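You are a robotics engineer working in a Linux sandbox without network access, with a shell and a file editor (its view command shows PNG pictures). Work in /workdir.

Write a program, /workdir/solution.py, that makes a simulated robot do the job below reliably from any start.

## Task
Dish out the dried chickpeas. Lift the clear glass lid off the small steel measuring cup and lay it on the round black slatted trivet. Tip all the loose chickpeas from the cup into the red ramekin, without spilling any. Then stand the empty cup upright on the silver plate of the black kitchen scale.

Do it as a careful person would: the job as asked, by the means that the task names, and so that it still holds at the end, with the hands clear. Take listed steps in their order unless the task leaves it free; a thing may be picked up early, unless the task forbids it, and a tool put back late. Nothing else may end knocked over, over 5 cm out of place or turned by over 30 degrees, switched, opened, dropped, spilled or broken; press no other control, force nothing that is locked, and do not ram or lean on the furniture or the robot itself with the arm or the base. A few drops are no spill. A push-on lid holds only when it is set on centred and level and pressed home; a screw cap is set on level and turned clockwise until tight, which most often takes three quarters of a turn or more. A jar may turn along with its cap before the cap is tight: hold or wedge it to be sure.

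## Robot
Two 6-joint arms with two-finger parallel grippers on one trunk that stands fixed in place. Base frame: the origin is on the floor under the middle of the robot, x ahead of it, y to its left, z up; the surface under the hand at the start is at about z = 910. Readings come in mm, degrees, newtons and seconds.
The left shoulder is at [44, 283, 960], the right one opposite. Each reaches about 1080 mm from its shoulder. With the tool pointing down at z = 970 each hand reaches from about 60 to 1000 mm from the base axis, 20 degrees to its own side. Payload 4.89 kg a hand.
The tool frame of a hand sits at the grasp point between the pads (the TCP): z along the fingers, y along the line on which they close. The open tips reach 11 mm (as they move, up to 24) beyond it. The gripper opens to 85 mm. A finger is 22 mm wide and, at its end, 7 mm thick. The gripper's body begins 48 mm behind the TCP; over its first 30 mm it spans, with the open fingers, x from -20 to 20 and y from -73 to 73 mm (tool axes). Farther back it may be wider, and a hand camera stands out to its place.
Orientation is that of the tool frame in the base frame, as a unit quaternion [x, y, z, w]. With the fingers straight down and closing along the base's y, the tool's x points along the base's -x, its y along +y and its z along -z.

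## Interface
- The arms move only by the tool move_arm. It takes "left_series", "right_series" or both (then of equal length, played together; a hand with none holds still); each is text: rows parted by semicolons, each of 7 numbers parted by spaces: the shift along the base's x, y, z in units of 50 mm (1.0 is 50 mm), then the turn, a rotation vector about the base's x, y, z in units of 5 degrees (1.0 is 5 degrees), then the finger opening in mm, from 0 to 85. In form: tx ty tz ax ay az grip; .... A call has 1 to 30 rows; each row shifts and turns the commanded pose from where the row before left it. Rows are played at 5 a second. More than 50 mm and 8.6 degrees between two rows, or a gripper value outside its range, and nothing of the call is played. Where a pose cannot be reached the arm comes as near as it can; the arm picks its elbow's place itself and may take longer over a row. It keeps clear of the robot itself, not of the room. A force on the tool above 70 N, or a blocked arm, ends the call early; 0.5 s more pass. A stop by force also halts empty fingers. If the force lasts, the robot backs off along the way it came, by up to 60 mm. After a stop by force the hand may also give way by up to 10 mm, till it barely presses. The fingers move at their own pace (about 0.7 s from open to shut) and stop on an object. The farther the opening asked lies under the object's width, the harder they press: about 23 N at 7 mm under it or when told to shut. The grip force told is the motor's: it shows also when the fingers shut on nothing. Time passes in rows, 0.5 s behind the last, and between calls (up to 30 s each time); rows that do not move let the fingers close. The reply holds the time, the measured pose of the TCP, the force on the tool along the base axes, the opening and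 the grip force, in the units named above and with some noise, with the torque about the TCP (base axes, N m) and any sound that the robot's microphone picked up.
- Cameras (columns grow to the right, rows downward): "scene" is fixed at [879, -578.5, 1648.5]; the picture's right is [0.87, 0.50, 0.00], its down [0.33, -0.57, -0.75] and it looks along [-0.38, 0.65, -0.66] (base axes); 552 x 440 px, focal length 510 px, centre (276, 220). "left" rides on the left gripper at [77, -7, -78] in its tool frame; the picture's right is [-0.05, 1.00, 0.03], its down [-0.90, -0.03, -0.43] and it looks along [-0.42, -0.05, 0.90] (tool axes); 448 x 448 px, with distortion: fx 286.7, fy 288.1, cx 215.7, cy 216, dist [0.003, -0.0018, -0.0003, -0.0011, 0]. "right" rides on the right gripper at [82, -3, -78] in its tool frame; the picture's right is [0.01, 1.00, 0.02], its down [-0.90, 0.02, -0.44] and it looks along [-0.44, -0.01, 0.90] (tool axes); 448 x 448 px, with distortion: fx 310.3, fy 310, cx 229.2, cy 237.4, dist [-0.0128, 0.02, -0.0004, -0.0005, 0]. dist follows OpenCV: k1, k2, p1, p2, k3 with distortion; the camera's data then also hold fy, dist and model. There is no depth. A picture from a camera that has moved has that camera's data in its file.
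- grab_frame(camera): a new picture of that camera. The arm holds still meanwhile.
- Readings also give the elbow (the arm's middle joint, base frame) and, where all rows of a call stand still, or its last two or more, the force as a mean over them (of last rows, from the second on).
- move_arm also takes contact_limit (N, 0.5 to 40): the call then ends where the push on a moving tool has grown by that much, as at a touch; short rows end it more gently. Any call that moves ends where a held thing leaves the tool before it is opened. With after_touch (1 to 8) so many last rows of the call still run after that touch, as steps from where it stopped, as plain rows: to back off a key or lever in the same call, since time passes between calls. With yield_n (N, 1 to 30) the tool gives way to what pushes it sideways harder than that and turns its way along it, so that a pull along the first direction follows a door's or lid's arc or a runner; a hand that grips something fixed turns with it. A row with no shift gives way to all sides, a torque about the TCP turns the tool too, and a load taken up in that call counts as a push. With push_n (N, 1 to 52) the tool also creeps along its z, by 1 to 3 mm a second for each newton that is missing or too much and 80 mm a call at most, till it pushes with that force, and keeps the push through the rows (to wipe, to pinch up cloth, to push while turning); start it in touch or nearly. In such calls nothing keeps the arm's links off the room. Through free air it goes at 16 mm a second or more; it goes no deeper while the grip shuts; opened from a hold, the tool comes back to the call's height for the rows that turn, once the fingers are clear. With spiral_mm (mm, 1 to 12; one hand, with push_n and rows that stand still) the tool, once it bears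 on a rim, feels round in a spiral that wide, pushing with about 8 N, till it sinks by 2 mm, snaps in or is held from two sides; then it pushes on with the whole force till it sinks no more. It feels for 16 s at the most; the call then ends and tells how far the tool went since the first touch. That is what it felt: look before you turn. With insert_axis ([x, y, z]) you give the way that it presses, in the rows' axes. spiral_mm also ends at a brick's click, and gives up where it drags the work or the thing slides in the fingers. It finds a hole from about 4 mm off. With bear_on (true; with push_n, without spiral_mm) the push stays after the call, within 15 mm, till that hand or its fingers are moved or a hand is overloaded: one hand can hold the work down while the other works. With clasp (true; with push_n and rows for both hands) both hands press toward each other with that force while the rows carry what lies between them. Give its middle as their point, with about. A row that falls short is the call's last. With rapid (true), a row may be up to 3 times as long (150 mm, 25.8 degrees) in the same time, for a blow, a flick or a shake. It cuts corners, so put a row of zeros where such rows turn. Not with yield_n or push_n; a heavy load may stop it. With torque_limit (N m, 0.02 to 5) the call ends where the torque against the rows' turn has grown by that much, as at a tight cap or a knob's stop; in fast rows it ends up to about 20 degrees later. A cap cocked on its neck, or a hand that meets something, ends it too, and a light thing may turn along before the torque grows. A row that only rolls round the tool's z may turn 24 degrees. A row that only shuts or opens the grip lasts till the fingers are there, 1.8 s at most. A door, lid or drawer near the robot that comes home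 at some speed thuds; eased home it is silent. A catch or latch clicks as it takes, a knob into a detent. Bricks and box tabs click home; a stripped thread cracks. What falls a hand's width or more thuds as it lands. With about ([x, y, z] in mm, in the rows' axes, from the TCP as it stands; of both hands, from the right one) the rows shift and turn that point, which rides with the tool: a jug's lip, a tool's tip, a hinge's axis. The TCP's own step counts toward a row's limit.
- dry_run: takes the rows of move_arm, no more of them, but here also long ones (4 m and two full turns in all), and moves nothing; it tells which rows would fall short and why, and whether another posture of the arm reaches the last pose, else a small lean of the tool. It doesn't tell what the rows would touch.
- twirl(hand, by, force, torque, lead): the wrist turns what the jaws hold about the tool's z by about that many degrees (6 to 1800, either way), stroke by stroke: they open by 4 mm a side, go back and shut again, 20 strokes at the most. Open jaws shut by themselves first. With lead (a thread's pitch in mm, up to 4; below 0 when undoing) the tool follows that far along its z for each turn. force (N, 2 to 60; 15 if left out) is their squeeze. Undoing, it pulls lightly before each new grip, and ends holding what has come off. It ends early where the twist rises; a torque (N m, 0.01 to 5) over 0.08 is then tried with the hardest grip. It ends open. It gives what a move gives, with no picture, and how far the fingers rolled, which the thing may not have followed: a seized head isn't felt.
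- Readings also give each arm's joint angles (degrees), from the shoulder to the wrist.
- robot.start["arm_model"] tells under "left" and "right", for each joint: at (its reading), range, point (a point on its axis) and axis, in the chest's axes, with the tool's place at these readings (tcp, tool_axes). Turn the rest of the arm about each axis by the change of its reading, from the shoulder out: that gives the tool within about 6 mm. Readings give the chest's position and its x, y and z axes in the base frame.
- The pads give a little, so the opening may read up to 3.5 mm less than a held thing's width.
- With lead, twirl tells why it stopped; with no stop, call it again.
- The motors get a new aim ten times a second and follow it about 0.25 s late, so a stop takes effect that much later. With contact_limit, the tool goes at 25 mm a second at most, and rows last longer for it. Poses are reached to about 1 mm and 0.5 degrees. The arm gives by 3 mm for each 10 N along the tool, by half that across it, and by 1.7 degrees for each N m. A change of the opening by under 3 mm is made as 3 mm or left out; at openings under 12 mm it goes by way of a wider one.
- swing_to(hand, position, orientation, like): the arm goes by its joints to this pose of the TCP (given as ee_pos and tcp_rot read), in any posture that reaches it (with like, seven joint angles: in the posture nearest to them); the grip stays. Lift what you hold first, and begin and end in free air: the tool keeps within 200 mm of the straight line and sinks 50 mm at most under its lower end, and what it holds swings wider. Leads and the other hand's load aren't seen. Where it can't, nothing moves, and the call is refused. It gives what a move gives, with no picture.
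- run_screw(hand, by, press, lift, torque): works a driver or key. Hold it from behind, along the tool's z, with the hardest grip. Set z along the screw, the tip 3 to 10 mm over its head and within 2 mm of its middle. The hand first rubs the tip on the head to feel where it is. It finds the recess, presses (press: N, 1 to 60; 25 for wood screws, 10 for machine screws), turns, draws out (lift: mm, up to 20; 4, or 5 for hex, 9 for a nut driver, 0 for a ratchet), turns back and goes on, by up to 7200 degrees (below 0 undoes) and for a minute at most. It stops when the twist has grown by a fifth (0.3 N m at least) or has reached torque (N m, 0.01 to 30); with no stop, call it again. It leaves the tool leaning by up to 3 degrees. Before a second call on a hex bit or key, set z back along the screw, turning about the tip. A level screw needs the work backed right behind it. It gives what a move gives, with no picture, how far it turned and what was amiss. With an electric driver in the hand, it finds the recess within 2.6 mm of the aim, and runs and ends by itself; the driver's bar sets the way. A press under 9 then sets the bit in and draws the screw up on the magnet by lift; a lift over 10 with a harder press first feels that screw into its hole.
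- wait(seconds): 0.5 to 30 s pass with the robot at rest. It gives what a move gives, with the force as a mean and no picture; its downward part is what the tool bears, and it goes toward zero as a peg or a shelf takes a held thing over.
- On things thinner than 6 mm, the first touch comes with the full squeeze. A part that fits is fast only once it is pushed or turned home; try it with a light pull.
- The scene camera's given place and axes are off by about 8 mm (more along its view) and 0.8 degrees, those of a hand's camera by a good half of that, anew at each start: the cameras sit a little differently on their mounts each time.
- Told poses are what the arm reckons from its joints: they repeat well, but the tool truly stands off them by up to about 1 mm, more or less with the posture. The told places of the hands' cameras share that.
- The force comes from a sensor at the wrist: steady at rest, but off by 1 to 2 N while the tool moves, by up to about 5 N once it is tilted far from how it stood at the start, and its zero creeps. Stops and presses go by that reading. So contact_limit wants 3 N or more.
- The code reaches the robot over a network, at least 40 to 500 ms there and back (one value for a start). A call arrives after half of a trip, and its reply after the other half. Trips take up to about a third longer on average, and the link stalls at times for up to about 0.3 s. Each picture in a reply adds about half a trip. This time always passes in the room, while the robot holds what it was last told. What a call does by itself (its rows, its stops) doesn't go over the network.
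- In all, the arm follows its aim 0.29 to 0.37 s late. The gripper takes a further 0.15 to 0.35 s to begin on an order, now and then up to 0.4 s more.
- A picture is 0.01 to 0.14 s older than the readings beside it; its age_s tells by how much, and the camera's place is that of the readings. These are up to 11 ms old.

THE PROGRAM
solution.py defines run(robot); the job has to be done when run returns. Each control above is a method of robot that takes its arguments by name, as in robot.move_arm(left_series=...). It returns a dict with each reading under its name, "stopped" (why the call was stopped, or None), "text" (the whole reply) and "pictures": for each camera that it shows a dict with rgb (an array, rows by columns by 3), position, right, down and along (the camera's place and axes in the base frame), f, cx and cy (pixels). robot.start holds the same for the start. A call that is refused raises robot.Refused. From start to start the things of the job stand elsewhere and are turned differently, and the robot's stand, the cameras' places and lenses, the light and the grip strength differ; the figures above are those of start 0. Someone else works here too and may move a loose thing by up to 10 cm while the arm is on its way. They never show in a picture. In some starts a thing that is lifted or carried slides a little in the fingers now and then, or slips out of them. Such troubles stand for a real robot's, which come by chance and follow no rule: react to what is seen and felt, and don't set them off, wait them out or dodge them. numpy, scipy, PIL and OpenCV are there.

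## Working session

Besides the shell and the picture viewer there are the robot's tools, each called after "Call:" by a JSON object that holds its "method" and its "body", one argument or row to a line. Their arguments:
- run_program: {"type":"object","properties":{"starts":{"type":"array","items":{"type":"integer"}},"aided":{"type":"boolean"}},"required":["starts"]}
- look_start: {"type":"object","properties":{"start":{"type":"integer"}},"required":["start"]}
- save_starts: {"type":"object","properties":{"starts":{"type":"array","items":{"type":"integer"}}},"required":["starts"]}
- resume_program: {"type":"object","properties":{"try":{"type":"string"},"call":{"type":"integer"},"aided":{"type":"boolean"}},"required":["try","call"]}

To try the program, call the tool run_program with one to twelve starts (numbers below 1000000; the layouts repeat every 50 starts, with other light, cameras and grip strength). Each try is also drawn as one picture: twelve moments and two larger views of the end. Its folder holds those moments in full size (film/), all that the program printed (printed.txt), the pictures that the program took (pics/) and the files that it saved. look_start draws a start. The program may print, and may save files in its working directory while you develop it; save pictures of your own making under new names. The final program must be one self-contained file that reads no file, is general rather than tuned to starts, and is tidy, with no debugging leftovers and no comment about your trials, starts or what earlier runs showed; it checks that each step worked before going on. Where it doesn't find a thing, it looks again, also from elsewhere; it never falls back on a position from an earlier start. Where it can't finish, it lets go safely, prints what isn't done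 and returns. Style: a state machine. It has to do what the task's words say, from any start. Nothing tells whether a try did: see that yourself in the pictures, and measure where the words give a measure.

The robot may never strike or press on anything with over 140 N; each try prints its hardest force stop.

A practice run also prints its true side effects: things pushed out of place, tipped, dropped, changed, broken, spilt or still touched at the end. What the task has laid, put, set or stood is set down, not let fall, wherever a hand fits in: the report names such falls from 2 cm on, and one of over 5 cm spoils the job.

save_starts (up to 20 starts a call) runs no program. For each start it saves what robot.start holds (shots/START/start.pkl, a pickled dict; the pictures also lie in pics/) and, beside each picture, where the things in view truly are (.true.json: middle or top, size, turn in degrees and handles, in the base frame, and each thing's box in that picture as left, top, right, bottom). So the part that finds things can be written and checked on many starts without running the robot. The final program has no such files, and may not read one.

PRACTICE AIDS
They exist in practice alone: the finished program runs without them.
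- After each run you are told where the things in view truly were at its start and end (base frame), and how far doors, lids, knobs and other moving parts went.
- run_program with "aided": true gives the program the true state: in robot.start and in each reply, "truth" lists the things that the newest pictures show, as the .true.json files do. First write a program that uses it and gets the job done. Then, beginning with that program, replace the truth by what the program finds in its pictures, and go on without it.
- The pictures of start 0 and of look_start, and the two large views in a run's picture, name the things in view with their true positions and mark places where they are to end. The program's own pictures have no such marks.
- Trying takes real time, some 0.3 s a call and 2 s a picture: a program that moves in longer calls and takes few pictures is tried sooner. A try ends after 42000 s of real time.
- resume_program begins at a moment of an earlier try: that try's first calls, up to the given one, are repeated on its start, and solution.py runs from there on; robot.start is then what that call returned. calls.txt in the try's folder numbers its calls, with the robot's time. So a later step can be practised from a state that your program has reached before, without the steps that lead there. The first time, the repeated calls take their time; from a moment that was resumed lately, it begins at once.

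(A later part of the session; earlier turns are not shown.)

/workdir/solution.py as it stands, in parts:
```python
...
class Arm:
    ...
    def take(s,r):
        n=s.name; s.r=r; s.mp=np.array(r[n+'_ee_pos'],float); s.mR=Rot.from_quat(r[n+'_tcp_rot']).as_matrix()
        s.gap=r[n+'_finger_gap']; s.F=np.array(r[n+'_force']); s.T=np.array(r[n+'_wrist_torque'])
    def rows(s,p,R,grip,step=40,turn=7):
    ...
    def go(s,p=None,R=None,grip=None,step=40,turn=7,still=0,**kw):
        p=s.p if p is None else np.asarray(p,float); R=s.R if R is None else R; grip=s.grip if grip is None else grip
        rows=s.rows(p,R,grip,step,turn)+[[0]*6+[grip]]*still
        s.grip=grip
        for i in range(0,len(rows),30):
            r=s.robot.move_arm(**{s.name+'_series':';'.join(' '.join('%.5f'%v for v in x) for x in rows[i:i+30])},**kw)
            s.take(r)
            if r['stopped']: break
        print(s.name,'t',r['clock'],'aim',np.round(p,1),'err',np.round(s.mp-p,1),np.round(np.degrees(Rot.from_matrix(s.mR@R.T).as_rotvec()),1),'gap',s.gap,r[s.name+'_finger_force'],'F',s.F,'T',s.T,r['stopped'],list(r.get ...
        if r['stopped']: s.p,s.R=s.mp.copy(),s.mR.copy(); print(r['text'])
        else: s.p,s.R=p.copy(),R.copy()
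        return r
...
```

View /workdir/v/a.png

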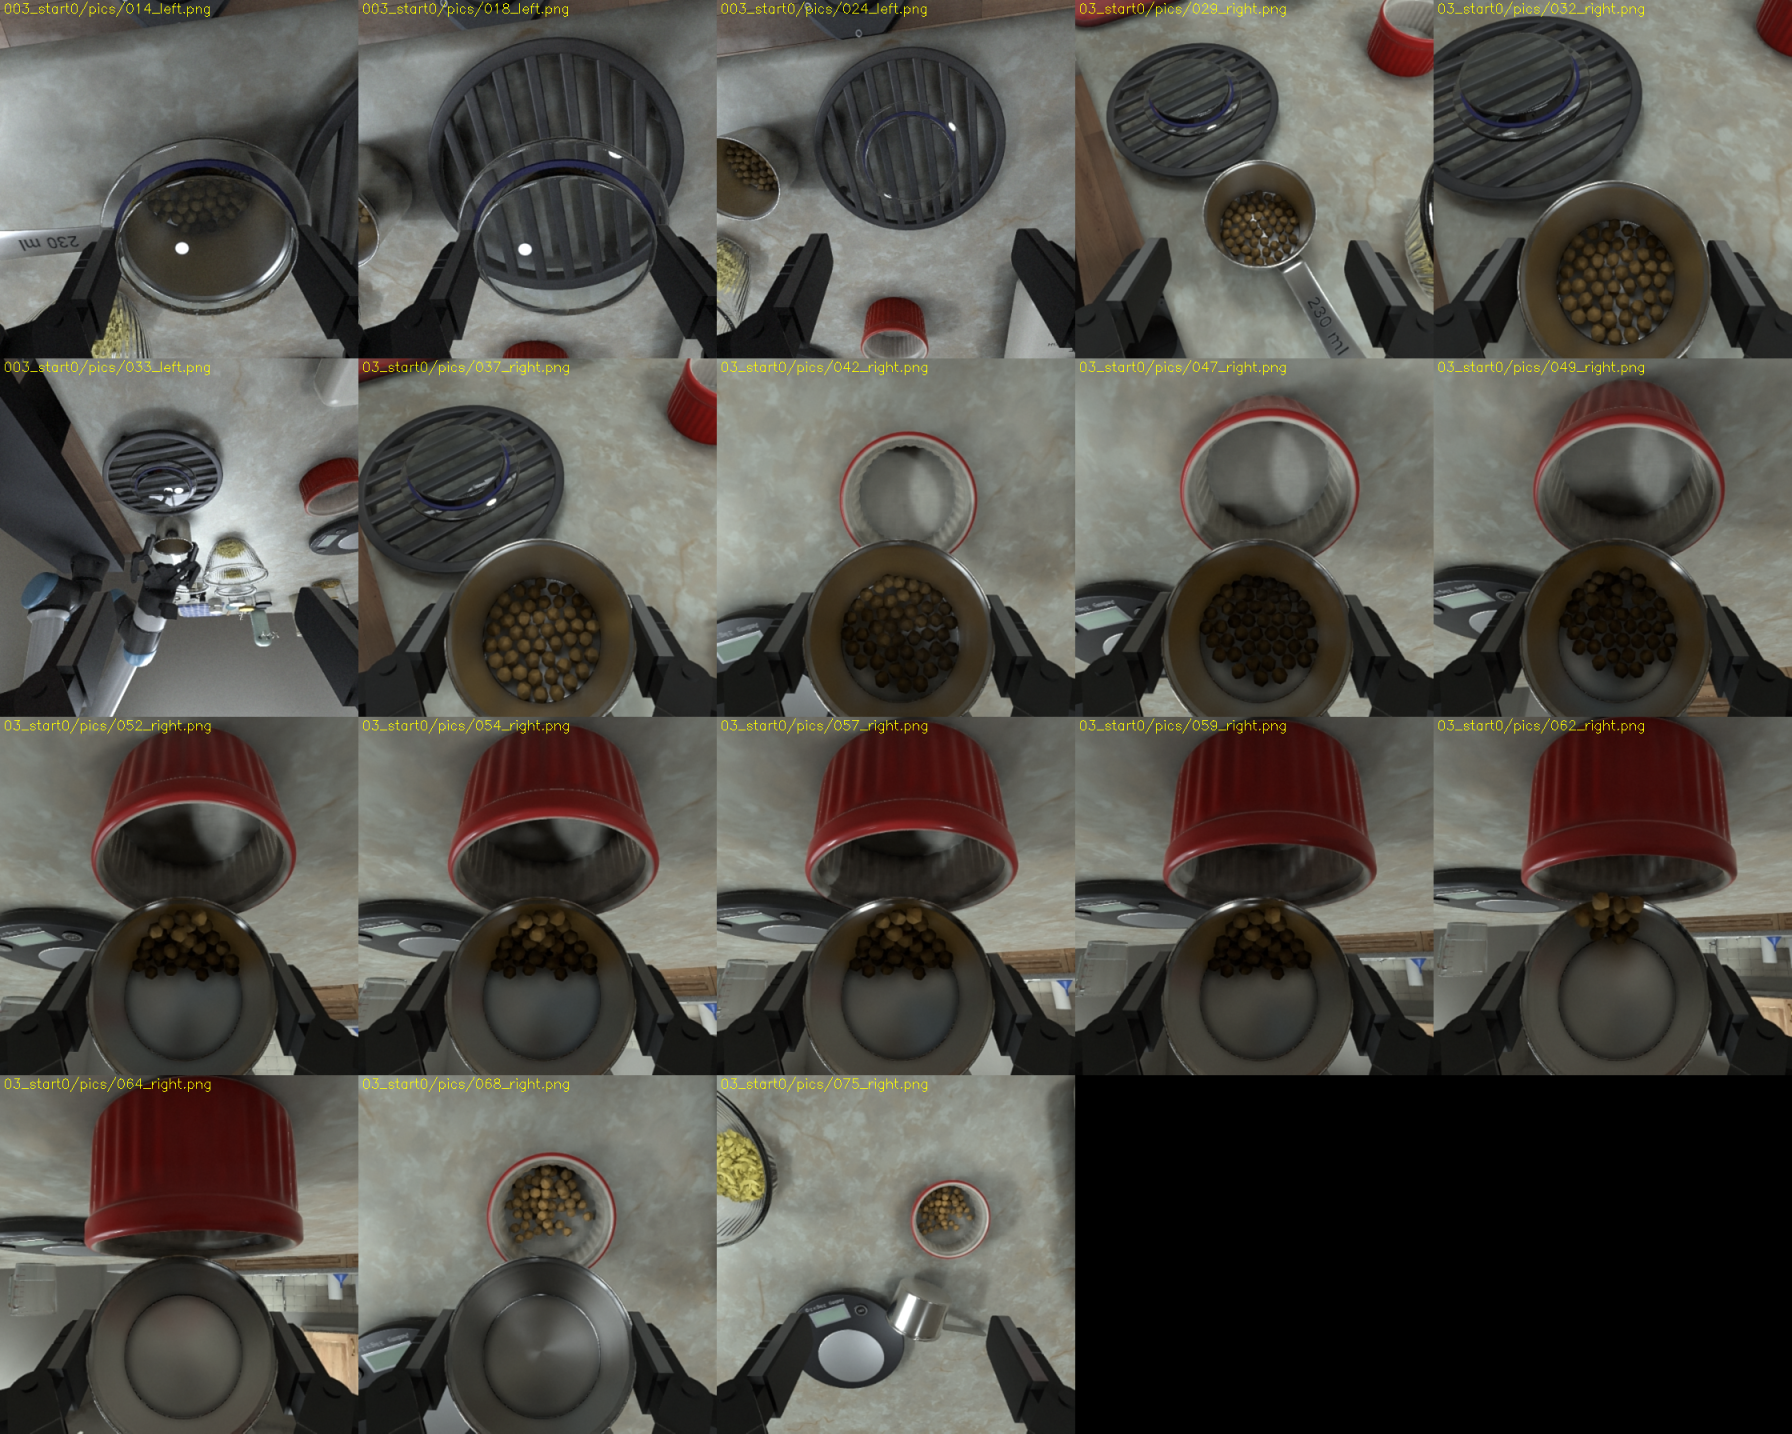

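View /workdir/runs/003_start0/film.png

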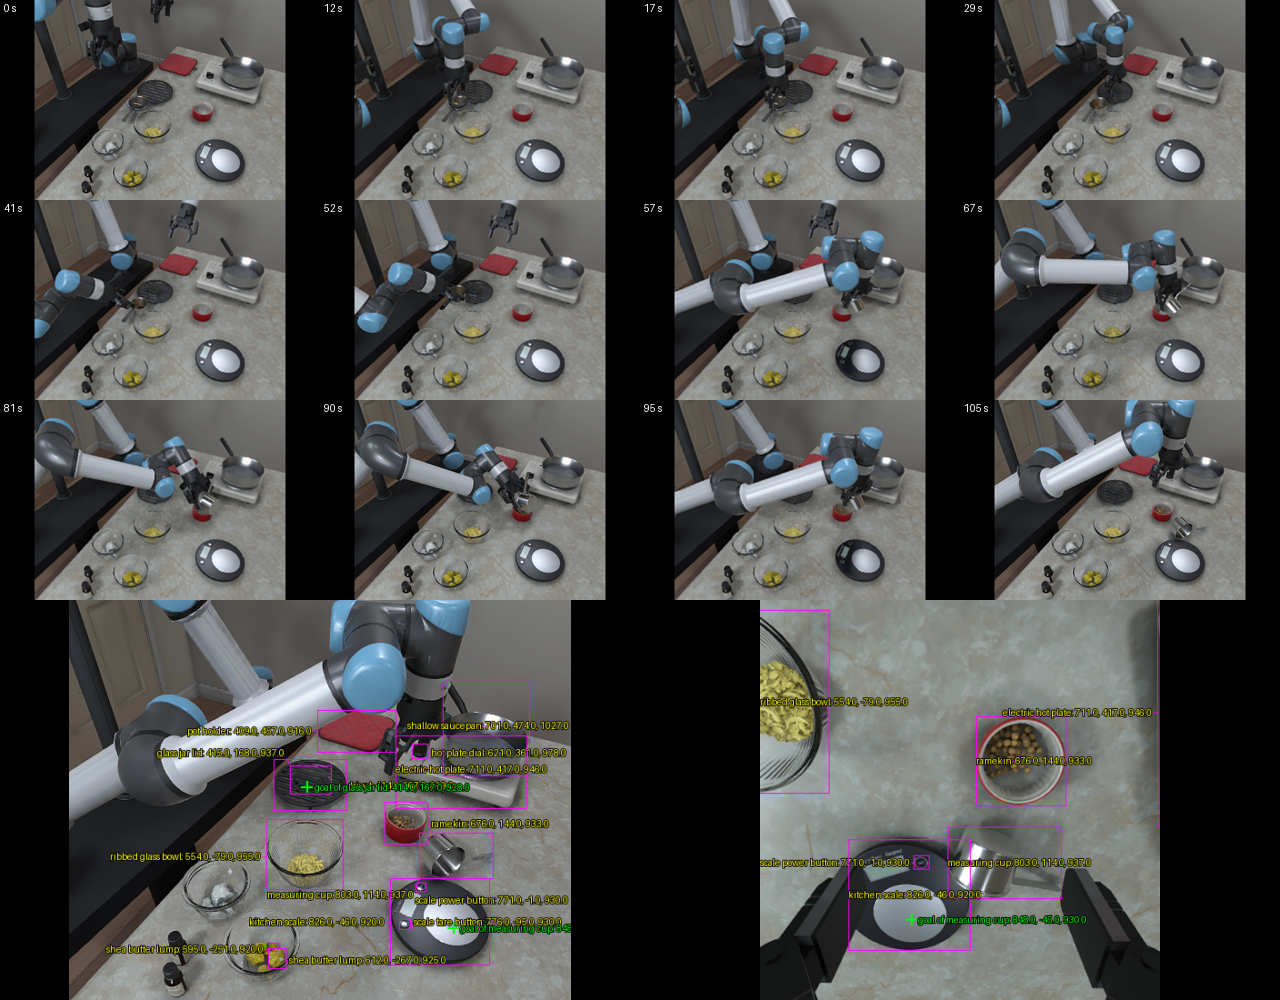

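```bash
cd /workdir; cat > dev/p0_head.py <<'E'
"""Dish out the chickpeas: lid onto the trivet, chickpeas into the ramekin, cup onto the scale.

Lengths are in mm, angles in degrees; a pose is a (position, rotation matrix) pair in the base
frame. The job itself is the state machine in class Job at the end of the file.
"""
from dataclasses import dataclass, replace
from itertools import combinations

import cv2
import numpy as np
from scipy import ndimage
from scipy.optimize import least_squares, minimize
from scipy.spatial.transform import Rotation

UP = np.array([0.0, 0.0, 1.0])
DOWN = np.diag([-1.0, 1.0, -1.0])       # fingers down, closing along y
OPEN = 85.0


# ---------------------------------------------------------------------------- geometry

def turn(axis, angle):
    """Rotation matrix (or a stack of them) about the base's 'x', 'y' or 'z'."""
    angle = np.asarray(angle, float)
    vectors = np.radians(angle).reshape(-1, 1) * np.eye(3)["xyz".index(axis)]
    return Rotation.from_rotvec(vectors).as_matrix().reshape(angle.shape + (3, 3))


def heading(angle):
    """Level unit vector(s) at that angle from the base's x."""
    return turn("z", angle)[..., 0]


def bearing(vector):
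    return np.degrees(np.arctan2(vector[1], vector[0]))


def unit(vector):
    return vector / np.linalg.norm(vector, axis=-1, keepdims=True)


def dot(a, b):
    return np.sum(a * b, axis=-1)


def apart(a, b):
    """Level distance between points."""
    return np.linalg.norm(np.asarray(a)[..., :2] - np.asarray(b)[..., :2], axis=-1)


def turn_between(first, second):
    """Rotation vector, in degrees, that takes one orientation to the other."""
    return Rotation.from_matrix(second @ first.T).as_rotvec(degrees=True)


def subdivide(poses, step, swing):
    """The poses after the first, with more put in so that no step is longer than given."""
    fine = []
    for (p0, r0), (p1, r1) in zip(poses, poses[1:]):
        spin = turn_between(r0, r1)
        count = int(np.ceil(max(np.linalg.norm(p1 - p0) / step, np.linalg.norm(spin) / swing, 1e-9)))
        for part in np.arange(1, count + 1) / count:
            fine.append((p0 + part * (p1 - p0),
                         Rotation.from_rotvec(part * spin, degrees=True).as_matrix() @ r0))
    return fine


def stack(poses):
    return np.array([p for p, _ in poses]), np.array([r for _, r in poses])


E
cat > dev/p1_body.py <<'E'
# ---------------------------------------------------------------------------- the arm's body

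class Body:
    """Reach and shape of one arm, in the posture (elbow up, wrist out) that it starts in."""

    # Balls that cover the gripper: x, y, z in the tool frame, and radius.
    GRIPPER = np.array([(0, side * y, z, r) for side in (-1, 1) for y, z, r in
                        [(46, 3, 11), (48, -15, 13), (54, -36, 18), (56, -56, 20), (50, -76, 22),
                         (28, -60, 20)]] +
                       [(0, 0, z, r) for z, r in
                        [(-100, 38), (-130, 42), (-165, 42), (-200, 42), (-235, 42), (-262, 42)]],
                       float)

    def __init__(self, model, chest, camera):
        points = np.array(model["point"]) + chest
        tcp, along = np.array(model["tcp"]) + chest, np.array(model["tool_axes"][2])
        across = np.array(model["axis"][1])
        self.base = points[0]
        self.hand = (tcp - points[5]) @ along
        wrist = tcp - self.hand * along
        self.offset = (wrist - self.base) @ across
        self.link = np.linalg.norm(wrist - points[5])
        self.upper, self.fore = (np.linalg.norm(np.cross(points[i + 1] - points[i], across))
                                 for i in (2, 3))
        self.balls = np.vstack([self.GRIPPER, [*(camera + [5, 0, -11]), 29],
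                                [*(camera + [-25, 0, -32]), 20]])

    def solve(self, positions, rotations):
        """For stacked poses: whether each is in reach, the wrist's roll, and balls on the links."""
        along = rotations[:, :, 2]
        wrist = positions - self.hand * along
        spoke = wrist - self.base
        pan = (np.arctan2(spoke[:, 1], spoke[:, 0])
               - np.arcsin(np.clip(self.offset / apart(wrist, self.base), -1, 1)))
        out, across = heading(np.degrees(pan)), heading(np.degrees(pan) + 90)
        link = unit(np.cross(along, across))
        knee = wrist - self.link * link
        radial, height = dot(knee - self.base, out), knee[:, 2] - self.base[2]
        bend = np.arccos(np.clip((radial ** 2 + height ** 2 - self.upper ** 2 - self.fore ** 2)
                                 / (2 * self.upper * self.fore), -1, 1))
        lean = (np.arctan2(radial, height)
                - np.arctan2(self.fore * np.sin(bend), self.upper + self.fore * np.cos(bend)))
        roll = np.degrees(np.arctan2(dot(rotations[:, :, 1], link), -dot(rotations[:, :, 0], link)))
        reached = ((bend > np.radians(14)) & (bend < np.radians(155)) & (np.abs(roll) < 170)
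                   & (np.abs(dot(along, across)) < 0.95))
        elbow = self.base + self.upper * (np.sin(lean)[:, None] * out + np.cos(lean)[:, None] * UP)
        end = knee - self.offset * across
        centres = ([end + part * (elbow - end) for part in np.linspace(0.1, 0.9, 9)]
                   + [end + length * across for length in (-15, 20, 55, 90, 125)]
                   + [knee + length * link for length in (-20, 20, 60)])
        return reached, roll, np.stack(centres, axis=1)

    def clearance(self, positions, rotations, room, load=None):
        """For stacked poses: the gap between arm (with its load) and room, -inf out of reach."""
        reached, roll, links = self.solve(positions, rotations)
        balls = self.balls if load is None else np.vstack([self.balls, load])
        centres = positions[:, None] + np.einsum("nij,kj->nki", rotations, balls[:, :3])
        gap = np.minimum((room.distance(centres) - balls[:, 3]).min(axis=1),
                         room.distance(links).min(axis=1) - 46)
        return np.where(reached, gap, -np.inf), roll


E
cat > dev/plan_test.py <<'E'
import pickle,json,sys,time
exec(open('dev/p0_head.py').read()); exec(open('dev/p1_body.py').read())
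def load(s):
    T={}
    for c in ['scene','left','right']:
        for t in json.load(open(f'shots/{s}/pics/000_{c}.true.json'))['things']:
            T[t['name']+('T' if 'top' in t else '')]=t
    return T,pickle.load(open(f'shots/{s}/start.pkl','rb'))
class Room:
    def __init__(s,T):
        s.z=T['measuring cup']['foot_top_z'][0]; s.c=[]
        lid=np.array(T['glass jar lid']['centre']); s.R=turn('z',T['measuring cup']['yaw']+90)
        for n,r,h,d in [('ribbed glass bowl',72,90,(140,-120)),('coconut oil bowl',64,69,(14,-240)),('shea butter bowl',64,69,(150,-305)),('ramekin',45,46,0),('trivetT',90,18,0),('trivetT',51,35,0),('scale plateT',110,20,0),('lavender oil bottle',30,70,(20,-365))]:
            c=T[n].get('centre',T[n].get('top')) if n in T else lid+s.R@[*d,0]
            s.c.append([c[0],c[1],r,h])
        s.c=np.array(s.c); s.hp=lid+s.R@[318,380,0]
    def distance(s,P):
        h=P[...,2]-s.z; d=h.copy()
        for x,y,r,t in s.c: d=np.minimum(d,np.hypot(np.maximum(apart(P,[x,y])-r,0),np.maximum(h-t,0)))
        q=np.maximum(np.abs((P-s.hp)@s.R)[...,:2]-[148,112],0)
        d=np.minimum(d,np.hypot(np.linalg.norm(q,axis=-1),np.maximum(h-75,0)))
        return np.minimum(d,np.hypot(np.maximum(apart(P,s.hp+[43,0,0])-98,0),np.maximum(h-128,0)))
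def pourposes(ram,th,u,lam,a,up=0,d=7,back=15):
    G=turn('z',180)@turn('y',a)@DOWN
    C=turn('z',u)@turn('y',th)
    h=6+np.maximum(0,np.minimum(52*np.cos(np.radians(th)),30/np.tan(np.radians(np.maximum(th,1)))))+up
    lip=ram+h[...,None]*UP-back*heading(u)
    return lip+C@np.array([-39,0,-d]),C@turn('z',-lam)@G
if __name__=='__main__':
  for s in range(20):
    T,d=load(s); room=Room(T); B=Body(d['arm_model']['right'],np.array(d['chest position']),np.array([80,0,-78.]))
    ram=np.array(T['ramekin']['centre'])+[0,0,23]; sc=np.array(T['scale plateT']['top']); cup=np.array(T['glass jar lid']['centre'])-[0,0,9]
    out=f'{s} dist {apart(ram,B.base):.0f} '
    for a in (45,50,55):
        G=turn('z',180)@turn('y',a)@DOWN
        th,u,lam=np.meshgrid([85,100,116.],np.arange(60,340,10.),np.arange(-60,61,10.),indexing='ij')
        p,R=pourposes(ram,th.ravel(),u.ravel(),lam.ravel(),a)
        g=B.clearance(p,R,room)[0].reshape(th.shape).min(0)
        gl=g[:17];i=np.unravel_index(gl.argmax(),gl.shape)
        us=np.arange(-90,180,5.); gs=B.clearance(np.tile(sc+45*UP,(len(us),1)),turn('z',us)@G,room)[0]; gs[us<20]=-99
        ug=T['measuring cup']['yaw']+180+np.array([-35,-30,-20,-10.]); gg=B.clearance(np.tile(cup-7*UP,(4,1)),turn('z',ug)@G,room)[0]
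        out+=f'| a{a} pour {gl.max():.0f} u{u[0][i]:.0f} l{lam[0][i]:.0f} n{(gl>12).sum()} ({g[17:].max():.0f}) place {gs.max():.0f} u{us[gs.argmax()]:.0f} grasp {gg.round()}'
    print(out)
E
python3 dev/plan_test.py
```

```text
0 dist 835 | a45 pour 10 u130 l0 n0 (10) place 32 u40 grasp [19. 15.  8.  4.]| a50 pour 20 u130 l0 n19 (20) place 32 u55 grasp [20. 15.  8.  2.]| a55 pour 30 u130 l0 n20 (30) place 32 u70 grasp [21. 16.  7.  1.]
1 dist 782 | a45 pour 10 u120 l0 n0 (10) place 31 u45 grasp [31. 31. 31. 31.]| a50 pour 20 u130 l0 n19 (20) place 31 u50 grasp [31. 31. 31. 30.]| a55 pour 30 u140 l0 n30 (30) place 31 u65 grasp [31. 31. 31. 29.]
2 dist 816 | a45 pour 10 u120 l0 n0 (10) place 32 u30 grasp [32. 32. 27. 23.]| a50 pour 20 u130 l0 n10 (20) place 32 u45 grasp [32. 32. 27. 21.]| a55 pour 25 u130 l0 n14 (30) place 32 u60 grasp [32. 32. 26. 19.]
3 dist 774 | a45 pour 10 u110 l0 n0 (10) place 32 u25 grasp [24. 20. 15. 10.]| a50 pour 20 u120 l0 n27 (20) place 32 u45 grasp [24. 20. 14.  8.]| a55 pour 30 u130 l0 n27 (30) place 32 u60 grasp [25. 20. 13.  6.]
4 dist 768 | a45 pour 10 u190 l0 n0 (10) place 32 u55 grasp [32. 32. 32. 32.]| a50 pour 20 u190 l0 n14 (20) place 32 u65 grasp [32. 32. 32. 32.]| a55 pour 30 u190 l0 n26 (30) place 32 u70 grasp [32. 32. 32. 32.]
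5 dist 956 | a45 pour 8 u150 l10 n0 (-4) place 31 u50 grasp [31. 31. 27. 23.]| a50 pour 20 u170 l0 n8 (3) place 31 u60 grasp [31. 31. 27. 21.]| a55 pour 25 u160 l10 n6 (13) place 31 u70 grasp [31. 31. 26. 19.]
6 dist 704 | a45 pour 10 u160 l0 n0 (10) place 32 u45 grasp [23. 20. 16. 11.]| a50 pour 20 u170 l0 n24 (20) place 32 u50 grasp [23. 19. 14.  8.]| a55 pour 30 u180 l0 n32 (30) place 32 u70 grasp [23. 19. 13.  5.]
7 dist 741 | a45 pour 10 u110 l0 n0 (10) place 32 u45 grasp [32. 32. 32. 32.]| a50 pour 20 u110 l0 n22 (20) place 32 u50 grasp [32. 32. 32. 32.]| a55 pour 30 u100 l0 n39 (30) place 32 u65 grasp [32. 32. 32. 32.]
8 dist 728 | a45 pour 10 u110 l0 n0 (10) place 32 u55 grasp [32. 32. 32. 32.]| a50 pour 20 u110 l0 n18 (20) place 32 u70 grasp [32. 32. 32. 32.]| a55 pour 30 u200 l0 n34 (30) place 32 u75 grasp [32. 32. 32. 32.]
9 dist 827 | a45 pour 10 u140 l0 n0 (10) place 32 u40 grasp [31. 31. 31. 31.]| a50 pour 19 u190 l-10 n7 (20) place 32 u55 grasp [31. 31. 31. 31.]| a55 pour 24 u190 l-10 n23 (30) place 32 u70 grasp [31. 31. 31. 31.]
10 dist 826 | a45 pour 10 u160 l0 n0 (10) place 32 u45 grasp [32. 32. 27. 23.]| a50 pour 20 u130 l0 n33 (20) place 32 u60 grasp [32. 32. 27. 21.]| a55 pour 30 u130 l0 n35 (30) place 32 u75 grasp [32. 32. 26. 19.]
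11 dist 864 | a45 pour 10 u160 l0 n0 (10) place 32 u60 grasp [32. 32. 32. 32.]| a50 pour 20 u140 l0 n26 (20) place 32 u70 grasp [32. 32. 32. 32.]| a55 pour 30 u140 l0 n24 (30) place 32 u75 grasp [32. 32. 32. 32.]
12 dist 796 | a45 pour 10 u180 l0 n0 (10) place 32 u50 grasp [32. 32. 32. 32.]| a50 pour 20 u190 l0 n15 (20) place 32 u60 grasp [32. 32. 32. 32.]| a55 pour 30 u190 l0 n19 (30) place 32 u65 grasp [32. 32. 32. 32.]
13 dist 761 | a45 pour 10 u140 l0 n0 (10) place 32 u30 grasp [14.  9.  1. -4.]| a50 pour 17 u140 l-20 n7 (17) place 32 u55 grasp [14. 10.  1. -5.]| a55 pour 17 u150 l-20 n10 (17) place 32 u70 grasp [15. 11.  1. -6.]
14 dist 681 | a45 pour 10 u160 l0 n0 (10) place 32 u30 grasp [27. 24. 20. 15.]| a50 pour 20 u80 l0 n40 (20) place 32 u40 grasp [27. 23. 18. 12.]| a55 pour 30 u80 l0 n43 (30) place 32 u50 grasp [27. 23. 16. 10.]
15 dist 750 | a45 pour 10 u110 l0 n0 (10) place 32 u40 grasp [32. 32. 27. 23.]| a50 pour 19 u100 l10 n20 (17) place 32 u50 grasp [32. 32. 27. 21.]| a55 pour 23 u150 l-10 n24 (20) place 32 u65 grasp [32. 32. 26. 19.]
16 dist 824 | a45 pour 10 u110 l0 n0 (4) place 31 u35 grasp [31. 31. 27. 23.]| a50 pour 20 u110 l0 n22 (11) place 31 u45 grasp [31. 31. 27. 21.]| a55 pour 30 u110 l0 n24 (18) place 31 u60 grasp [31. 31. 26. 19.]
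17 dist 827 | a45 pour 10 u160 l0 n0 (10) place 32 u40 grasp [32. 32. 32. 30.]| a50 pour 20 u120 l0 n22 (20) place 32 u45 grasp [32. 32. 32. 28.]| a55 pour 30 u120 l0 n24 (30) place 32 u60 grasp [32. 32. 32. 26.]
18 dist 758 | a45 pour 10 u170 l0 n0 (10) place 31 u45 grasp [31. 31. 31. 31.]| a50 pour 20 u180 l0 n19 (20) place 31 u55 grasp [31. 31. 31. 29.]| a55 pour 30 u180 l0 n38 (30) place 31 u65 grasp [31. 31. 31. 28.]
19 dist 932 | a45 pour -5 u140 l10 n0 (-3) place 32 u40 grasp [32. 32. 27. 22.]| a50 pour 17 u120 l20 n1 (-0) place 32 u50 grasp [32. 32. 27. 21.]| a55 pour 25 u140 l10 n3 (10) place 32 u65 grasp [32. 32. 27. 20.]
```

```bash
cd /workdir; cat > dev/aided1.py <<'E'
def truth(r):
    return {t['name']+('T' if 'top' in t else ''):t for t in r['truth']}
class Arm:
    last={}
    def __init__(s,robot,name):
        s.robot,s.name=robot,name; s.take(robot.start); s.aim=s.pose; s.grip=85; s.held=None
        cam=s.pose[1].T@(robot.start['pictures'][name]['position']-s.pose[0])
        s.body=Body(robot.start['arm_model'][name],np.array(robot.start['chest position']),cam)
    def take(s,r):
        n=s.name; s.r=r; s.pose=(np.array(r[n+'_ee_pos'],float),Rotation.from_quat(r[n+'_tcp_rot']).as_matrix()); s.gap=r[n+'_finger_gap']
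    def move(s,poses,step=40,swing=7,grip=None,still=0,tag='',**kw):
        if grip is not None: s.grip=grip
        fine=subdivide([s.aim]+list(poses),step,swing) or [s.aim]; fine+=[fine[-1]]*still
        for i in range(0,len(fine),30):
            ch=[s.aim]+fine[i:i+30]
            rows=[[*((b[0]-a[0])/50),*(turn_between(a[1],b[1])/5),s.grip] for a,b in zip(ch,ch[1:])]
            r=s.robot.move_arm(**{s.name+'_series':';'.join(' '.join('%.5f'%v for v in x) for x in rows)},**kw); s.take(r); s.aim=ch[-1]
            err=np.linalg.norm(s.pose[0]-s.aim[0])
            T=truth(r); ex=''
            for k in ['glass jar lid','measuring cup','ramekin','trivetT','scale plateT','ribbed glass bowl']:
                if k not in T: continue
                c=np.array(T[k].get('centre',T[k].get('top')))
                if k==s.held: ex+=f" inhand {np.round(s.pose[1].T@(c-s.pose[0]),1)} tilt {T[k]['tilt']}"
                elif k in Arm.last and np.linalg.norm(c-Arm.last[k])>1.5: ex+=f' MOVED {k} {c-Arm.last[k]} yaw {T[k]["yaw"]}'
                Arm.last[k]=c
            print(s.name[0],tag,r['clock'],np.round(s.pose[0]),'err %.1f'%err,'gap',s.gap,r[s.name+'_finger_force'],'Fz',r[s.name+'_force'][2],ex,(r['stopped'] or '')[:110],[(k,r[k]) for k in r if not k.startswith(('left_','right_','chest','left joints','right joints')) and k not in ('text','stopped','clock','truth','pictures')] or '')
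            if r['stopped'] or err>4: s.aim=s.pose; break
        return r
    def to(s,p,R=None,**kw): return s.move([(np.array(p,float),s.aim[1] if R is None else R)],**kw)
    def pic(s,tag):
        p=s.robot.grab_frame(camera=s.name); LOG.append((tag,s.name,p['pictures'][s.name],s.pose,s.gap,p['truth'])); pickle.dump(LOG,open('log.pkl','wb'))
    def view(s,target,yaw,pitch,dist):
        R=turn('z',yaw)@turn('y',pitch)@DOWN
        return np.array(target)-R@(np.array([80,0,-78])+dist*np.array([-.43,0,.9])),R
LOG=[]
import pickle
def plan_pour(B,room,ram,a,d):
    th=np.array([0,15,30,45,60,70,80,90,100,110,116.])
    u,l0,l1=[x.ravel() for x in np.meshgrid(np.arange(80,251,10.),np.arange(0,121,20.),np.arange(-30,31,10.))]
    lam=l1[:,None]+(l0-l1)[:,None]*np.clip(1-th/80,0,1)
    p,R=pourposes(ram,np.tile(th,len(u)),np.repeat(u,len(th)),lam.ravel(),a,d=d)
    g,roll=B.clearance(p,R,room); g[roll<-60]=-np.inf; g=g.reshape(lam.shape).min(1)
    k=np.argmax(np.minimum(g,25)-.1*abs(l1)-.03*abs(l0-l1)-0.01*u); print('pour plan',u[k],l0[k],l1[k],g[k])
    return lambda t:pourposes(ram,np.array(float(t)),u[k],l1[k]+(l0[k]-l1[k])*np.clip(1-t/80,0,1),a,d=d)
def run(robot):
    T=truth(robot.start); z0=T['measuring cup']['foot_top_z'][0]; T0=dict(T)
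    L=Arm(robot,'left'); A=Arm(robot,'right')
    at=lambda p,h: np.array([p[0],p[1],z0+h])
    pos=lambda k: Arm.last[k].copy()
    LP=([380,400,1250],DOWN); RP=([380,-400,1250],DOWN)
    L.to(*LP)
    for k,v in enumerate([((700,-120,910),0,0,450),((760,-100,910),-10,26,360),((560,-60,910),-70,26,400),((600,0,910),-125,50,380),((480,-40,910),-125,10,330)]):
        q=A.view(*v); print(A.body.solve(*stack([q]))[:2]); A.move([q],still=1,tag='survey'); A.pic(f'survey{k}')
    A.to(*RP)
    for k,v in enumerate([((700,100,910),0,0,450),((700,140,910),10,26,360),((540,120,910),70,26,400),((520,40,910),125,50,380),((460,40,910),-50,10,330)]):
        q=L.view(*v); print(L.body.solve(*stack([q]))[:2]); L.move([q],still=1,tag='survey'); L.pic(f'survey{k}')
    for att in range(3):
        L.to(at(pos('glass jar lid'),130),turn('z',-90)@DOWN,still=1,tag='lidlook'); L.pic('lid0')
        L.to(at(pos('glass jar lid'),130),turn('z',85)@DOWN,still=1,tag='lidlook'); L.pic('lid1')
        L.to(at(pos('glass jar lid'),110),DOWN,still=1,tag='lidlook'); L.pic('lid2')
        lid=pos('glass jar lid')
        L.to(lid+[0,0,24]); L.to(lid+[0,0,0],step=3,contact_limit=4,tag='touch')
        L.to(L.pose[0]+[0,0,3]); L.held='glass jar lid'; L.move([],grip=60,tag='grip')
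        r=L.to(at(lid,90),step=8,tag='lift')
        if not r['stopped']:
            r=L.to(at(pos('trivetT'),90),step=25,still=1,tag='carry'); L.pic('lidheld')
        if not r['stopped']: r=L.to(at(pos('trivetT'),52),step=15,tag='lower')
        if r['stopped']:
            L.held=None; L.move([],still=5,tag='lost'); L.move([],grip=85); L.to(L.aim[0]+[0,0,40]); continue
        L.to(L.aim[0]-[0,0,25],step=2,contact_limit=4,tag='set'); L.held=None
        L.move([],grip=85); L.to(at(L.aim[0],130),still=1); L.pic('lidlaid'); break
    L.to([330,480,1250],DOWN)
    a=53; d=6; G=turn('z',180)@turn('y',a)@DOWN
    def cup():
        t=truth(A.r)['measuring cup']; return np.array(t['centre'])-42.5*heading(t['yaw'])+[0,0,26],t['yaw'],t['tilt']
    A.move([A.view(at(cup()[0],52),-120,26,200)],still=1,tag='cuplook'); A.pic('cup0')
    for att in range(3):
        c,y,tilt=cup()
        if tilt>5: return
        R=turn('z',y+148)@G; A.to(c-70*R[:,2]+[0,0,20],R,still=1,tag='cuplook'); A.pic('cup1')
        c,y,tilt=cup(); R=turn('z',y+148)@G; p=c-d*UP
        A.to(p-40*R[:,2],R); A.to(p,R,step=5,contact_limit=5,tag='in'); A.held='measuring cup'
        A.move([],grip=55,tag='grip'); r=A.to(at(p,110),step=10,still=1,tag='lift'); A.pic('cupheld')
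        T0.update(truth(r)); room=Room({**T0,'glass jar lid':T['glass jar lid'],'measuring cup':T['measuring cup']})
        if not r['stopped']:
            ram=pos('ramekin'); r=A.to(at(ram-110*heading(70),110),turn('z',70)@G,step=20,swing=5,still=1,tag='carry'); A.pic('ramlook')
        if r['stopped']:
            A.held=None; A.move([],still=5,tag='lost'); A.move([],grip=85); A.to(A.aim[0]+[0,0,40]); A.pic('lost'); continue
        break
    for k in range(2):
        ram=pos('ramekin'); f=plan_pour(A.body,room,ram+[0,0,23],a,d)
        p,R=f(0); A.to(at(p,110),R,step=20,swing=5,tag='topour')
        A.move([f(t) for t in range(0,61,5)],step=15,swing=5,still=1,tag='tilt60'); A.pic('pour60')
        if apart(ram,pos('ramekin'))<4: break
        A.move([f(t) for t in range(60,-1,-5)],step=15,swing=5)
    A.move([f(t) for t in range(60,91,2)],swing=2.5,tag='tilt90')
    A.move([f(t) for t in range(90,116,1)],still=3,tag='tilt115'); A.pic('pour115')
    A.move([f(t) for t in range(115,44,-5)],still=1,tag='back'); A.pic('poured')
    A.move([f(t) for t in range(45,-1,-5)]+[(at(f(0)[0],110),f(0)[1])],tag='back')
    sc=pos('scale plateT'); us=np.arange(30,120,5.); gs=A.body.clearance(np.tile(sc+46*UP,(len(us),1)),turn('z',us)@G,room)[0]; u=us[np.minimum(gs,25).argmax()]
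    R=turn('z',u)@G
    A.to(at(sc-110*heading(u),120),R,step=25,still=1,tag='scalelook'); A.pic('scalelook')
    sc=pos('scale plateT'); A.move([(at(sc,110),R),(at(sc,80),R)],step=20,tag='over'); A.pic('scaleover')
    A.to(at(sc,55),step=2,contact_limit=4,tag='set'); A.held=None
    A.move([],grip=85); A.to(A.aim[0]-30*R[:,2]+[0,0,30],step=10); A.to(A.aim[0]+[0,0,40],still=1,tag='end'); A.pic('end')
E
cat dev/p0_head.py dev/p1_body.py > solution.py; sed -n '/^class Room/,/^if __name__/p' dev/plan_test.py | head -n -1 >> solution.py; cat dev/aided1.py >> solution.py
```

```text
(no output)
```

Call:
{"method": "run_program", "body": {
  "starts": [1,5],
  "aided": true
}}

```text
start 1: the program ran to its end; ended at 124 s after 70 calls; force stops 0; side effects: none; picture: runs/004_start1/film.png
truly, at the start (base frame, mm): glass jar lid middle [449.0, -69.0, 973.0], turned -90.0 degrees; trivet top [435.0, 100.0, 931.0], turned -165.0 degrees; measuring cup middle [449.0, -111.0, 939.0], turned -90.0 degrees; ramekin middle [673.0, 66.0, 936.0], turned 104.0 degrees; scale plate top [861.0, -175.0, 932.0], turned -87.0 degrees; coconut oil bowl middle [464.0, -309.0, 947.0], turned -90.0 degrees; ribbed glass bowl middle [596.0, -197.0, 958.0], turned -58.0 degrees; coconut oil lump middle [453.0, -296.0, 925.0]; lavender bottle cap middle [490.0, -400.0, 973.0], turned -77.0 degrees; coconut oil lump middle [486.0, -319.0, 925.0]; coconut oil lump middle [448.0, -328.0, 924.0]; coconut oil lump middle [475.0, -334.0, 924.0]; trivet middle [435.0, 100.0, 922.0], turned -165.0 degrees; lavender oil bottle middle [490.0, -400.0, 944.0], turned -77.0 degrees; shea butter bowl middle [602.0, -374.0, 947.0], turned -80.0 degrees; shea butter lump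 middle [588.0, -381.0, 926.0]
truly, at the end (base frame, mm): glass jar lid middle [434.0, 101.0, 939.0], turned -90.0 degrees; trivet top [435.0, 100.0, 931.0], turned -165.0 degrees; measuring cup middle [858.0, -216.0, 958.0], turned -92.0 degrees; ramekin middle [673.0, 66.0, 936.0], turned 104.0 degrees; scale plate top [861.0, -175.0, 932.0], turned -87.0 degrees; kitchen scale middle [839.0, -176.0, 922.0], turned -87.0 degrees; scale tare button middle [790.0, -226.0, 932.0], slid to -0.0 (shut 0.0, open 2.0); scale power button middle [784.0, -132.0, 932.0], slid to -0.0 (shut 0.0, open 2.0); ribbed glass bowl middle [596.0, -197.0, 958.0], turned -58.0 degrees; shea butter bowl middle [602.0, -374.0, 947.0], turned -80.0 degrees; pot holder middle [472.0, 393.0, 919.0], turned -120.0 degrees; beeswax jar middle [958.0, -555.0, 958.0], turned -100.0 degrees; coconut oil bowl middle [464.0, -309.0, 947.0], turned -90.0 degrees; coconut oil lump middle [475.0, -334.0, 924.0]; lavender bottle cap middle [490.0, -400.0, 973.0], turned -77.0 degrees; tea tree bottle cap middle [550.0, -485.0, 973.0], turned -146.0 degrees
truly, parts that move: scale power button slides from 0 (shut) to 2 (open) mm: -0 at the start, -0 to -0 on the way, -0 at the end; scale tare button slides from 0 (shut) to 2 (open) mm: -0 at the start, -0 to -0 on the way, -0 at the end; hot plate dial turns from 0 (shut) to 165 (open) degrees: 0 at the start, 0 to 0 on the way, 0 at the end; top island chest drawer slides from 0 (shut) to 475 (open) mm: 0 at the start, 0 to 0 on the way, 0 at the end
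100. 951.] err 10.9 gap 79.2 28.1 Fz -1.4  inhand [ 0.8  0.9 11.9] tilt 0 stopped in row 10 (left hand): the force on the tool changed by as much as was asked; the commanded pose now l [('stopped in row 10 (left hand)', "the force on the tool changed by as much as was asked; the commanded pose now lies on the row's line, as far along as the tool got")]
l  62.8 [435. 100. 951.] err 0.1 gap 85.1 0.1 Fz 0.9   
l  64.3 [ 434.  100. 1043.] err 0.6 gap 85.1 0.1 Fz 0.4   
l  67.6 [ 330.  480. 1249.] err 0.7 gap 85.1 0.1 Fz -0.1   
r cuplook 72.2 [ 428. -101. 1058.] err 2.2 gap 85.1 0.0 Fz -0.1   
r cuplook 74.0 [ 418. -114. 1026.] err 2.1 gap 85.1 0.1 Fz -1.1   
r  75.4 [430. -94. 982.] err 2.4 gap 85.1 0.1 Fz -1.6   
r in 77.7 [448. -67. 959.] err 1.7 gap 85.1 0.0 Fz -1.6   
r grip 79.0 [448. -67. 959.] err 1.8 gap 79.2 28.1 Fz -1.1  inhand [-37.5  22.8 -16.8] tilt 0  
r lift 81.4 [ 447.  -67. 1023.] err 2.8 gap 79.2 27.8 Fz -2.8  inhand [-38.   22.5 -16.4] tilt 0  
r carry 84.5 [ 633.  -36. 1022.] err 2.7 gap 79.2 27.8 Fz -2.3  inhand [-37.5  22.4 -16.2] tilt 0  
pour plan 130.0 0.0 0.0 22.157036951698046
r topour 88.0 [ 705.   26. 1022.] err 3.5 gap 79.2 28.0 Fz -1.7  inhand [-37.7  22.7 -16.6] tilt 0  
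r tilt60 92.3 [ 696.   37. 1013.] err 2.7 gap 79.2 28.2 Fz -0.7  inhand [-37.   22.4 -15.8] tilt 60  
r tilt90 96.4 [ 684.   52. 1003.] err 2.7 gap 79.2 27.6 Fz -1.2  inhand [-37.1  22.3 -16.8] tilt 90  
r tilt115 102.9 [ 675.   64. 1002.] err 1.8 gap 79.2 27.4 Fz -2.2  inhand [-37.4  22.7 -16.8] tilt 115  
r back 107.1 [ 702.   31. 1018.] err 1.5 gap 79.2 28.1 Fz -0.4  inhand [-37.2  23.2 -15.9] tilt 45  
r back 110.2 [ 706.   25. 1022.] err 1.9 gap 79.2 27.9 Fz -2.1  inhand [-37.2  22.7 -15.7] tilt 0  
r scalelook 113.7 [ 796. -265. 1033.] err 2.3 gap 79.2 27.7 Fz -2.5  inhand [-36.8  22.4 -16. ] tilt 0  
r over 116.2 [ 859. -174.  993.] err 1.8 gap 79.2 28.6 Fz -2.4  inhand [-37.   22.7 -16. ] tilt 0  
r set 119.1 [ 859. -174.  978.] err 10.7 gap 79.2 27.6 Fz -0.6  inhand [-37.5  22.8 -15.7] tilt 0 stopped in row 10 (right hand): the force on the tool changed by as much as was asked; the commanded pose now  [('stopped in row 10 (right hand)', "the force on the tool changed by as much as was asked; the commanded pose now lies on the row's line, as far along as the tool got")]
r  120.2 [ 859. -174.  978.] err 0.0 gap 85.1 0.1 Fz -1.3   
r  122.2 [ 845. -194. 1026.] err 0.6 gap 85.1 0.1 Fz -2.2   
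r end 123.3 [ 845. -194. 1067.] err 0.5 gap 85.1 0.0 Fz -2.0

start 5: the program ran to its end; ended at 142 s after 70 calls; force stops 0; side effects: none; picture: runs/004_start5/film.png
truly, at the start (base frame, mm): glass jar lid middle [478.0, -22.0, 962.0], turned -83.0 degrees; trivet top [459.0, 196.0, 920.0], turned -75.0 degrees; measuring cup middle [483.0, -64.0, 928.0], turned -83.0 degrees; ramekin middle [822.0, 158.0, 925.0], turned 34.0 degrees; scale plate top [915.0, -56.0, 921.0], turned -78.0 degrees; trivet middle [459.0, 196.0, 911.0], turned -75.0 degrees; hot plate dial middle [660.0, 332.0, 969.0], turned to 0.0 degrees (shut 0.0, open 165.0); coconut oil bowl middle [521.0, -259.0, 936.0], turned -83.0 degrees; pot holder middle [433.0, 452.0, 908.0], turned -75.0 degrees; coconut oil lump middle [509.0, -248.0, 915.0]; coconut oil lump middle [508.0, -280.0, 913.0]; lavender bottle cap middle [567.0, -341.0, 962.0], turned -84.0 degrees; coconut oil lump middle [545.0, -266.0, 914.0]; coconut oil lump middle [536.0, -283.0, 913.0]
truly, at the end (base frame, mm): glass jar lid middle [458.0, 196.0, 928.0], turned -83.0 degrees; trivet top [459.0, 196.0, 920.0], turned -75.0 degrees; measuring cup middle [920.0, -97.0, 947.0], turned -83.0 degrees; ramekin middle [822.0, 158.0, 925.0], turned 34.0 degrees; scale plate top [915.0, -56.0, 921.0], turned -78.0 degrees; kitchen scale middle [893.0, -60.0, 911.0], turned -78.0 degrees; scale tare button middle [853.0, -117.0, 921.0], slid to -0.0 (shut 0.0, open 2.0); scale power button middle [832.0, -26.0, 921.0], slid to -0.0 (shut 0.0, open 2.0); ribbed glass bowl middle [639.0, -140.0, 947.0], turned -101.0 degrees; shea butter lump middle [684.0, -296.0, 917.0]; shea butter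 bowl middle [666.0, -307.0, 936.0], turned -73.0 degrees; pot holder middle [433.0, 452.0, 908.0], turned -75.0 degrees; shea butter lump middle [683.0, -323.0, 913.0]; shea butter lump middle [653.0, -315.0, 915.0]; lavender bottle cap middle [567.0, -341.0, 962.0], turned -84.0 degrees; coconut oil bowl middle [521.0, -259.0, 936.0], turned -83.0 degrees
truly, parts that move: hot plate dial turns from 0 (shut) to 165 (open) degrees: 0 at the start, 0 to 0 on the way, 0 at the end; scale tare button slides from 0 (shut) to 2 (open) mm: -0 at the start, -0 to -0 on the way, -0 at the end; scale power button slides from 0 (shut) to 2 (open) mm: -0 at the start, -0 to -0 on the way, -0 at the end; top island chest drawer slides from 0 (shut) to 475 (open) mm: 0 at the start, 0 to 0 on the way, 0 at the end
68.0 [459. 196. 940.] err 10.9 gap 78.9 20.9 Fz -1.7  inhand [ 1.6  0.1 11.9] tilt 0 stopped in row 10 (left hand): the force on the tool changed by as much as was asked; the commanded pose now l [('stopped in row 10 (left hand)', "the force on the tool changed by as much as was asked; the commanded pose now lies on the row's line, as far along as the tool got")]
l  69.3 [459. 196. 940.] err 0.2 gap 85.1 0.2 Fz 0.5   
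l  71.0 [ 459.  196. 1032.] err 0.4 gap 85.1 0.1 Fz 0.0   
l  74.3 [ 330.  479. 1250.] err 0.9 gap 85.1 0.0 Fz -0.5   
r cuplook 79.0 [ 457.  -55. 1048.] err 1.6 gap 85.1 0.1 Fz -0.4   
r cuplook 81.2 [ 454.  -72. 1016.] err 1.2 gap 85.1 0.1 Fz -0.7   
r  82.9 [464. -50. 972.] err 1.5 gap 85.1 0.1 Fz -0.6   
r in 85.4 [477. -21. 948.] err 1.3 gap 85.1 0.0 Fz -1.0   
r grip 86.9 [477. -21. 948.] err 1.2 gap 79.1 20.6 Fz -0.7  inhand [-37.3  22.5 -16.9] tilt 0  
r lift 89.4 [ 477.  -21. 1011.] err 1.7 gap 79.1 20.6 Fz -2.3  inhand [-37.9  22.8 -16.7] tilt 0  
r carry 94.0 [ 784.   56. 1012.] err 1.6 gap 79.1 21.0 Fz -2.1  inhand [-38.2  23.  -16.7] tilt 0  
pour plan 160.0 100.0 10.0 19.088797436617888
r topour 96.9 [ 872.  141. 1011.] err 1.8 gap 79.1 21.2 Fz -1.6  inhand [-38.   22.7 -17.1] tilt 0  
r tilt60 103.0 [ 859.  145. 1002.] err 1.0 gap 79.1 21.2 Fz -1.3  inhand [-37.3  22.2 -15.8] tilt 60  
r tilt90 109.4 [842. 152. 992.] err 1.0 gap 79.1 20.8 Fz -0.3  inhand [-36.4  22.6 -16.4] tilt 90  
r tilt115 116.1 [827. 157. 991.] err 1.3 gap 79.1 20.7 Fz 0.3  inhand [-37.4  22.3 -16.9] tilt 115  
r back 122.0 [ 867.  142. 1006.] err 1.4 gap 79.1 21.2 Fz -1.8  inhand [-38.   22.7 -16.1] tilt 45  
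r back 127.2 [ 874.  140. 1011.] err 1.7 gap 79.1 21.1 Fz -2.2  inhand [-37.9  22.5 -16. ] tilt 0  
r scalelook 130.7 [ 868. -155. 1021.] err 1.4 gap 79.1 21.0 Fz -1.7  inhand [-38.   22.4 -15.9] tilt 0  
r over 133.6 [915. -55. 980.] err 1.6 gap 79.1 20.7 Fz -1.5  inhand [-38.1  23.2 -16.4] tilt 0  
r set 136.7 [915. -55. 967.] err 10.4 gap 79.1 21.5 Fz -0.5  inhand [-38.1  23.2 -16.5] tilt 0 stopped in row 10 (right hand): the force on the tool changed by as much as was asked; the commanded pose now  [('stopped in row 10 (right hand)', "the force on the tool changed by as much as was asked; the commanded pose now lies on the row's line, as far along as the tool got")]
r  138.2 [915. -55. 967.] err 0.1 gap 85.1 0.1 Fz -1.2   
r  140.3 [ 905.  -78. 1016.] err 0.6 gap 85.1 0.1 Fz -1.6   
r end 141.6 [ 905.  -78. 1055.] err 0.7 gap 85.1 0.0 Fz -1.4
```

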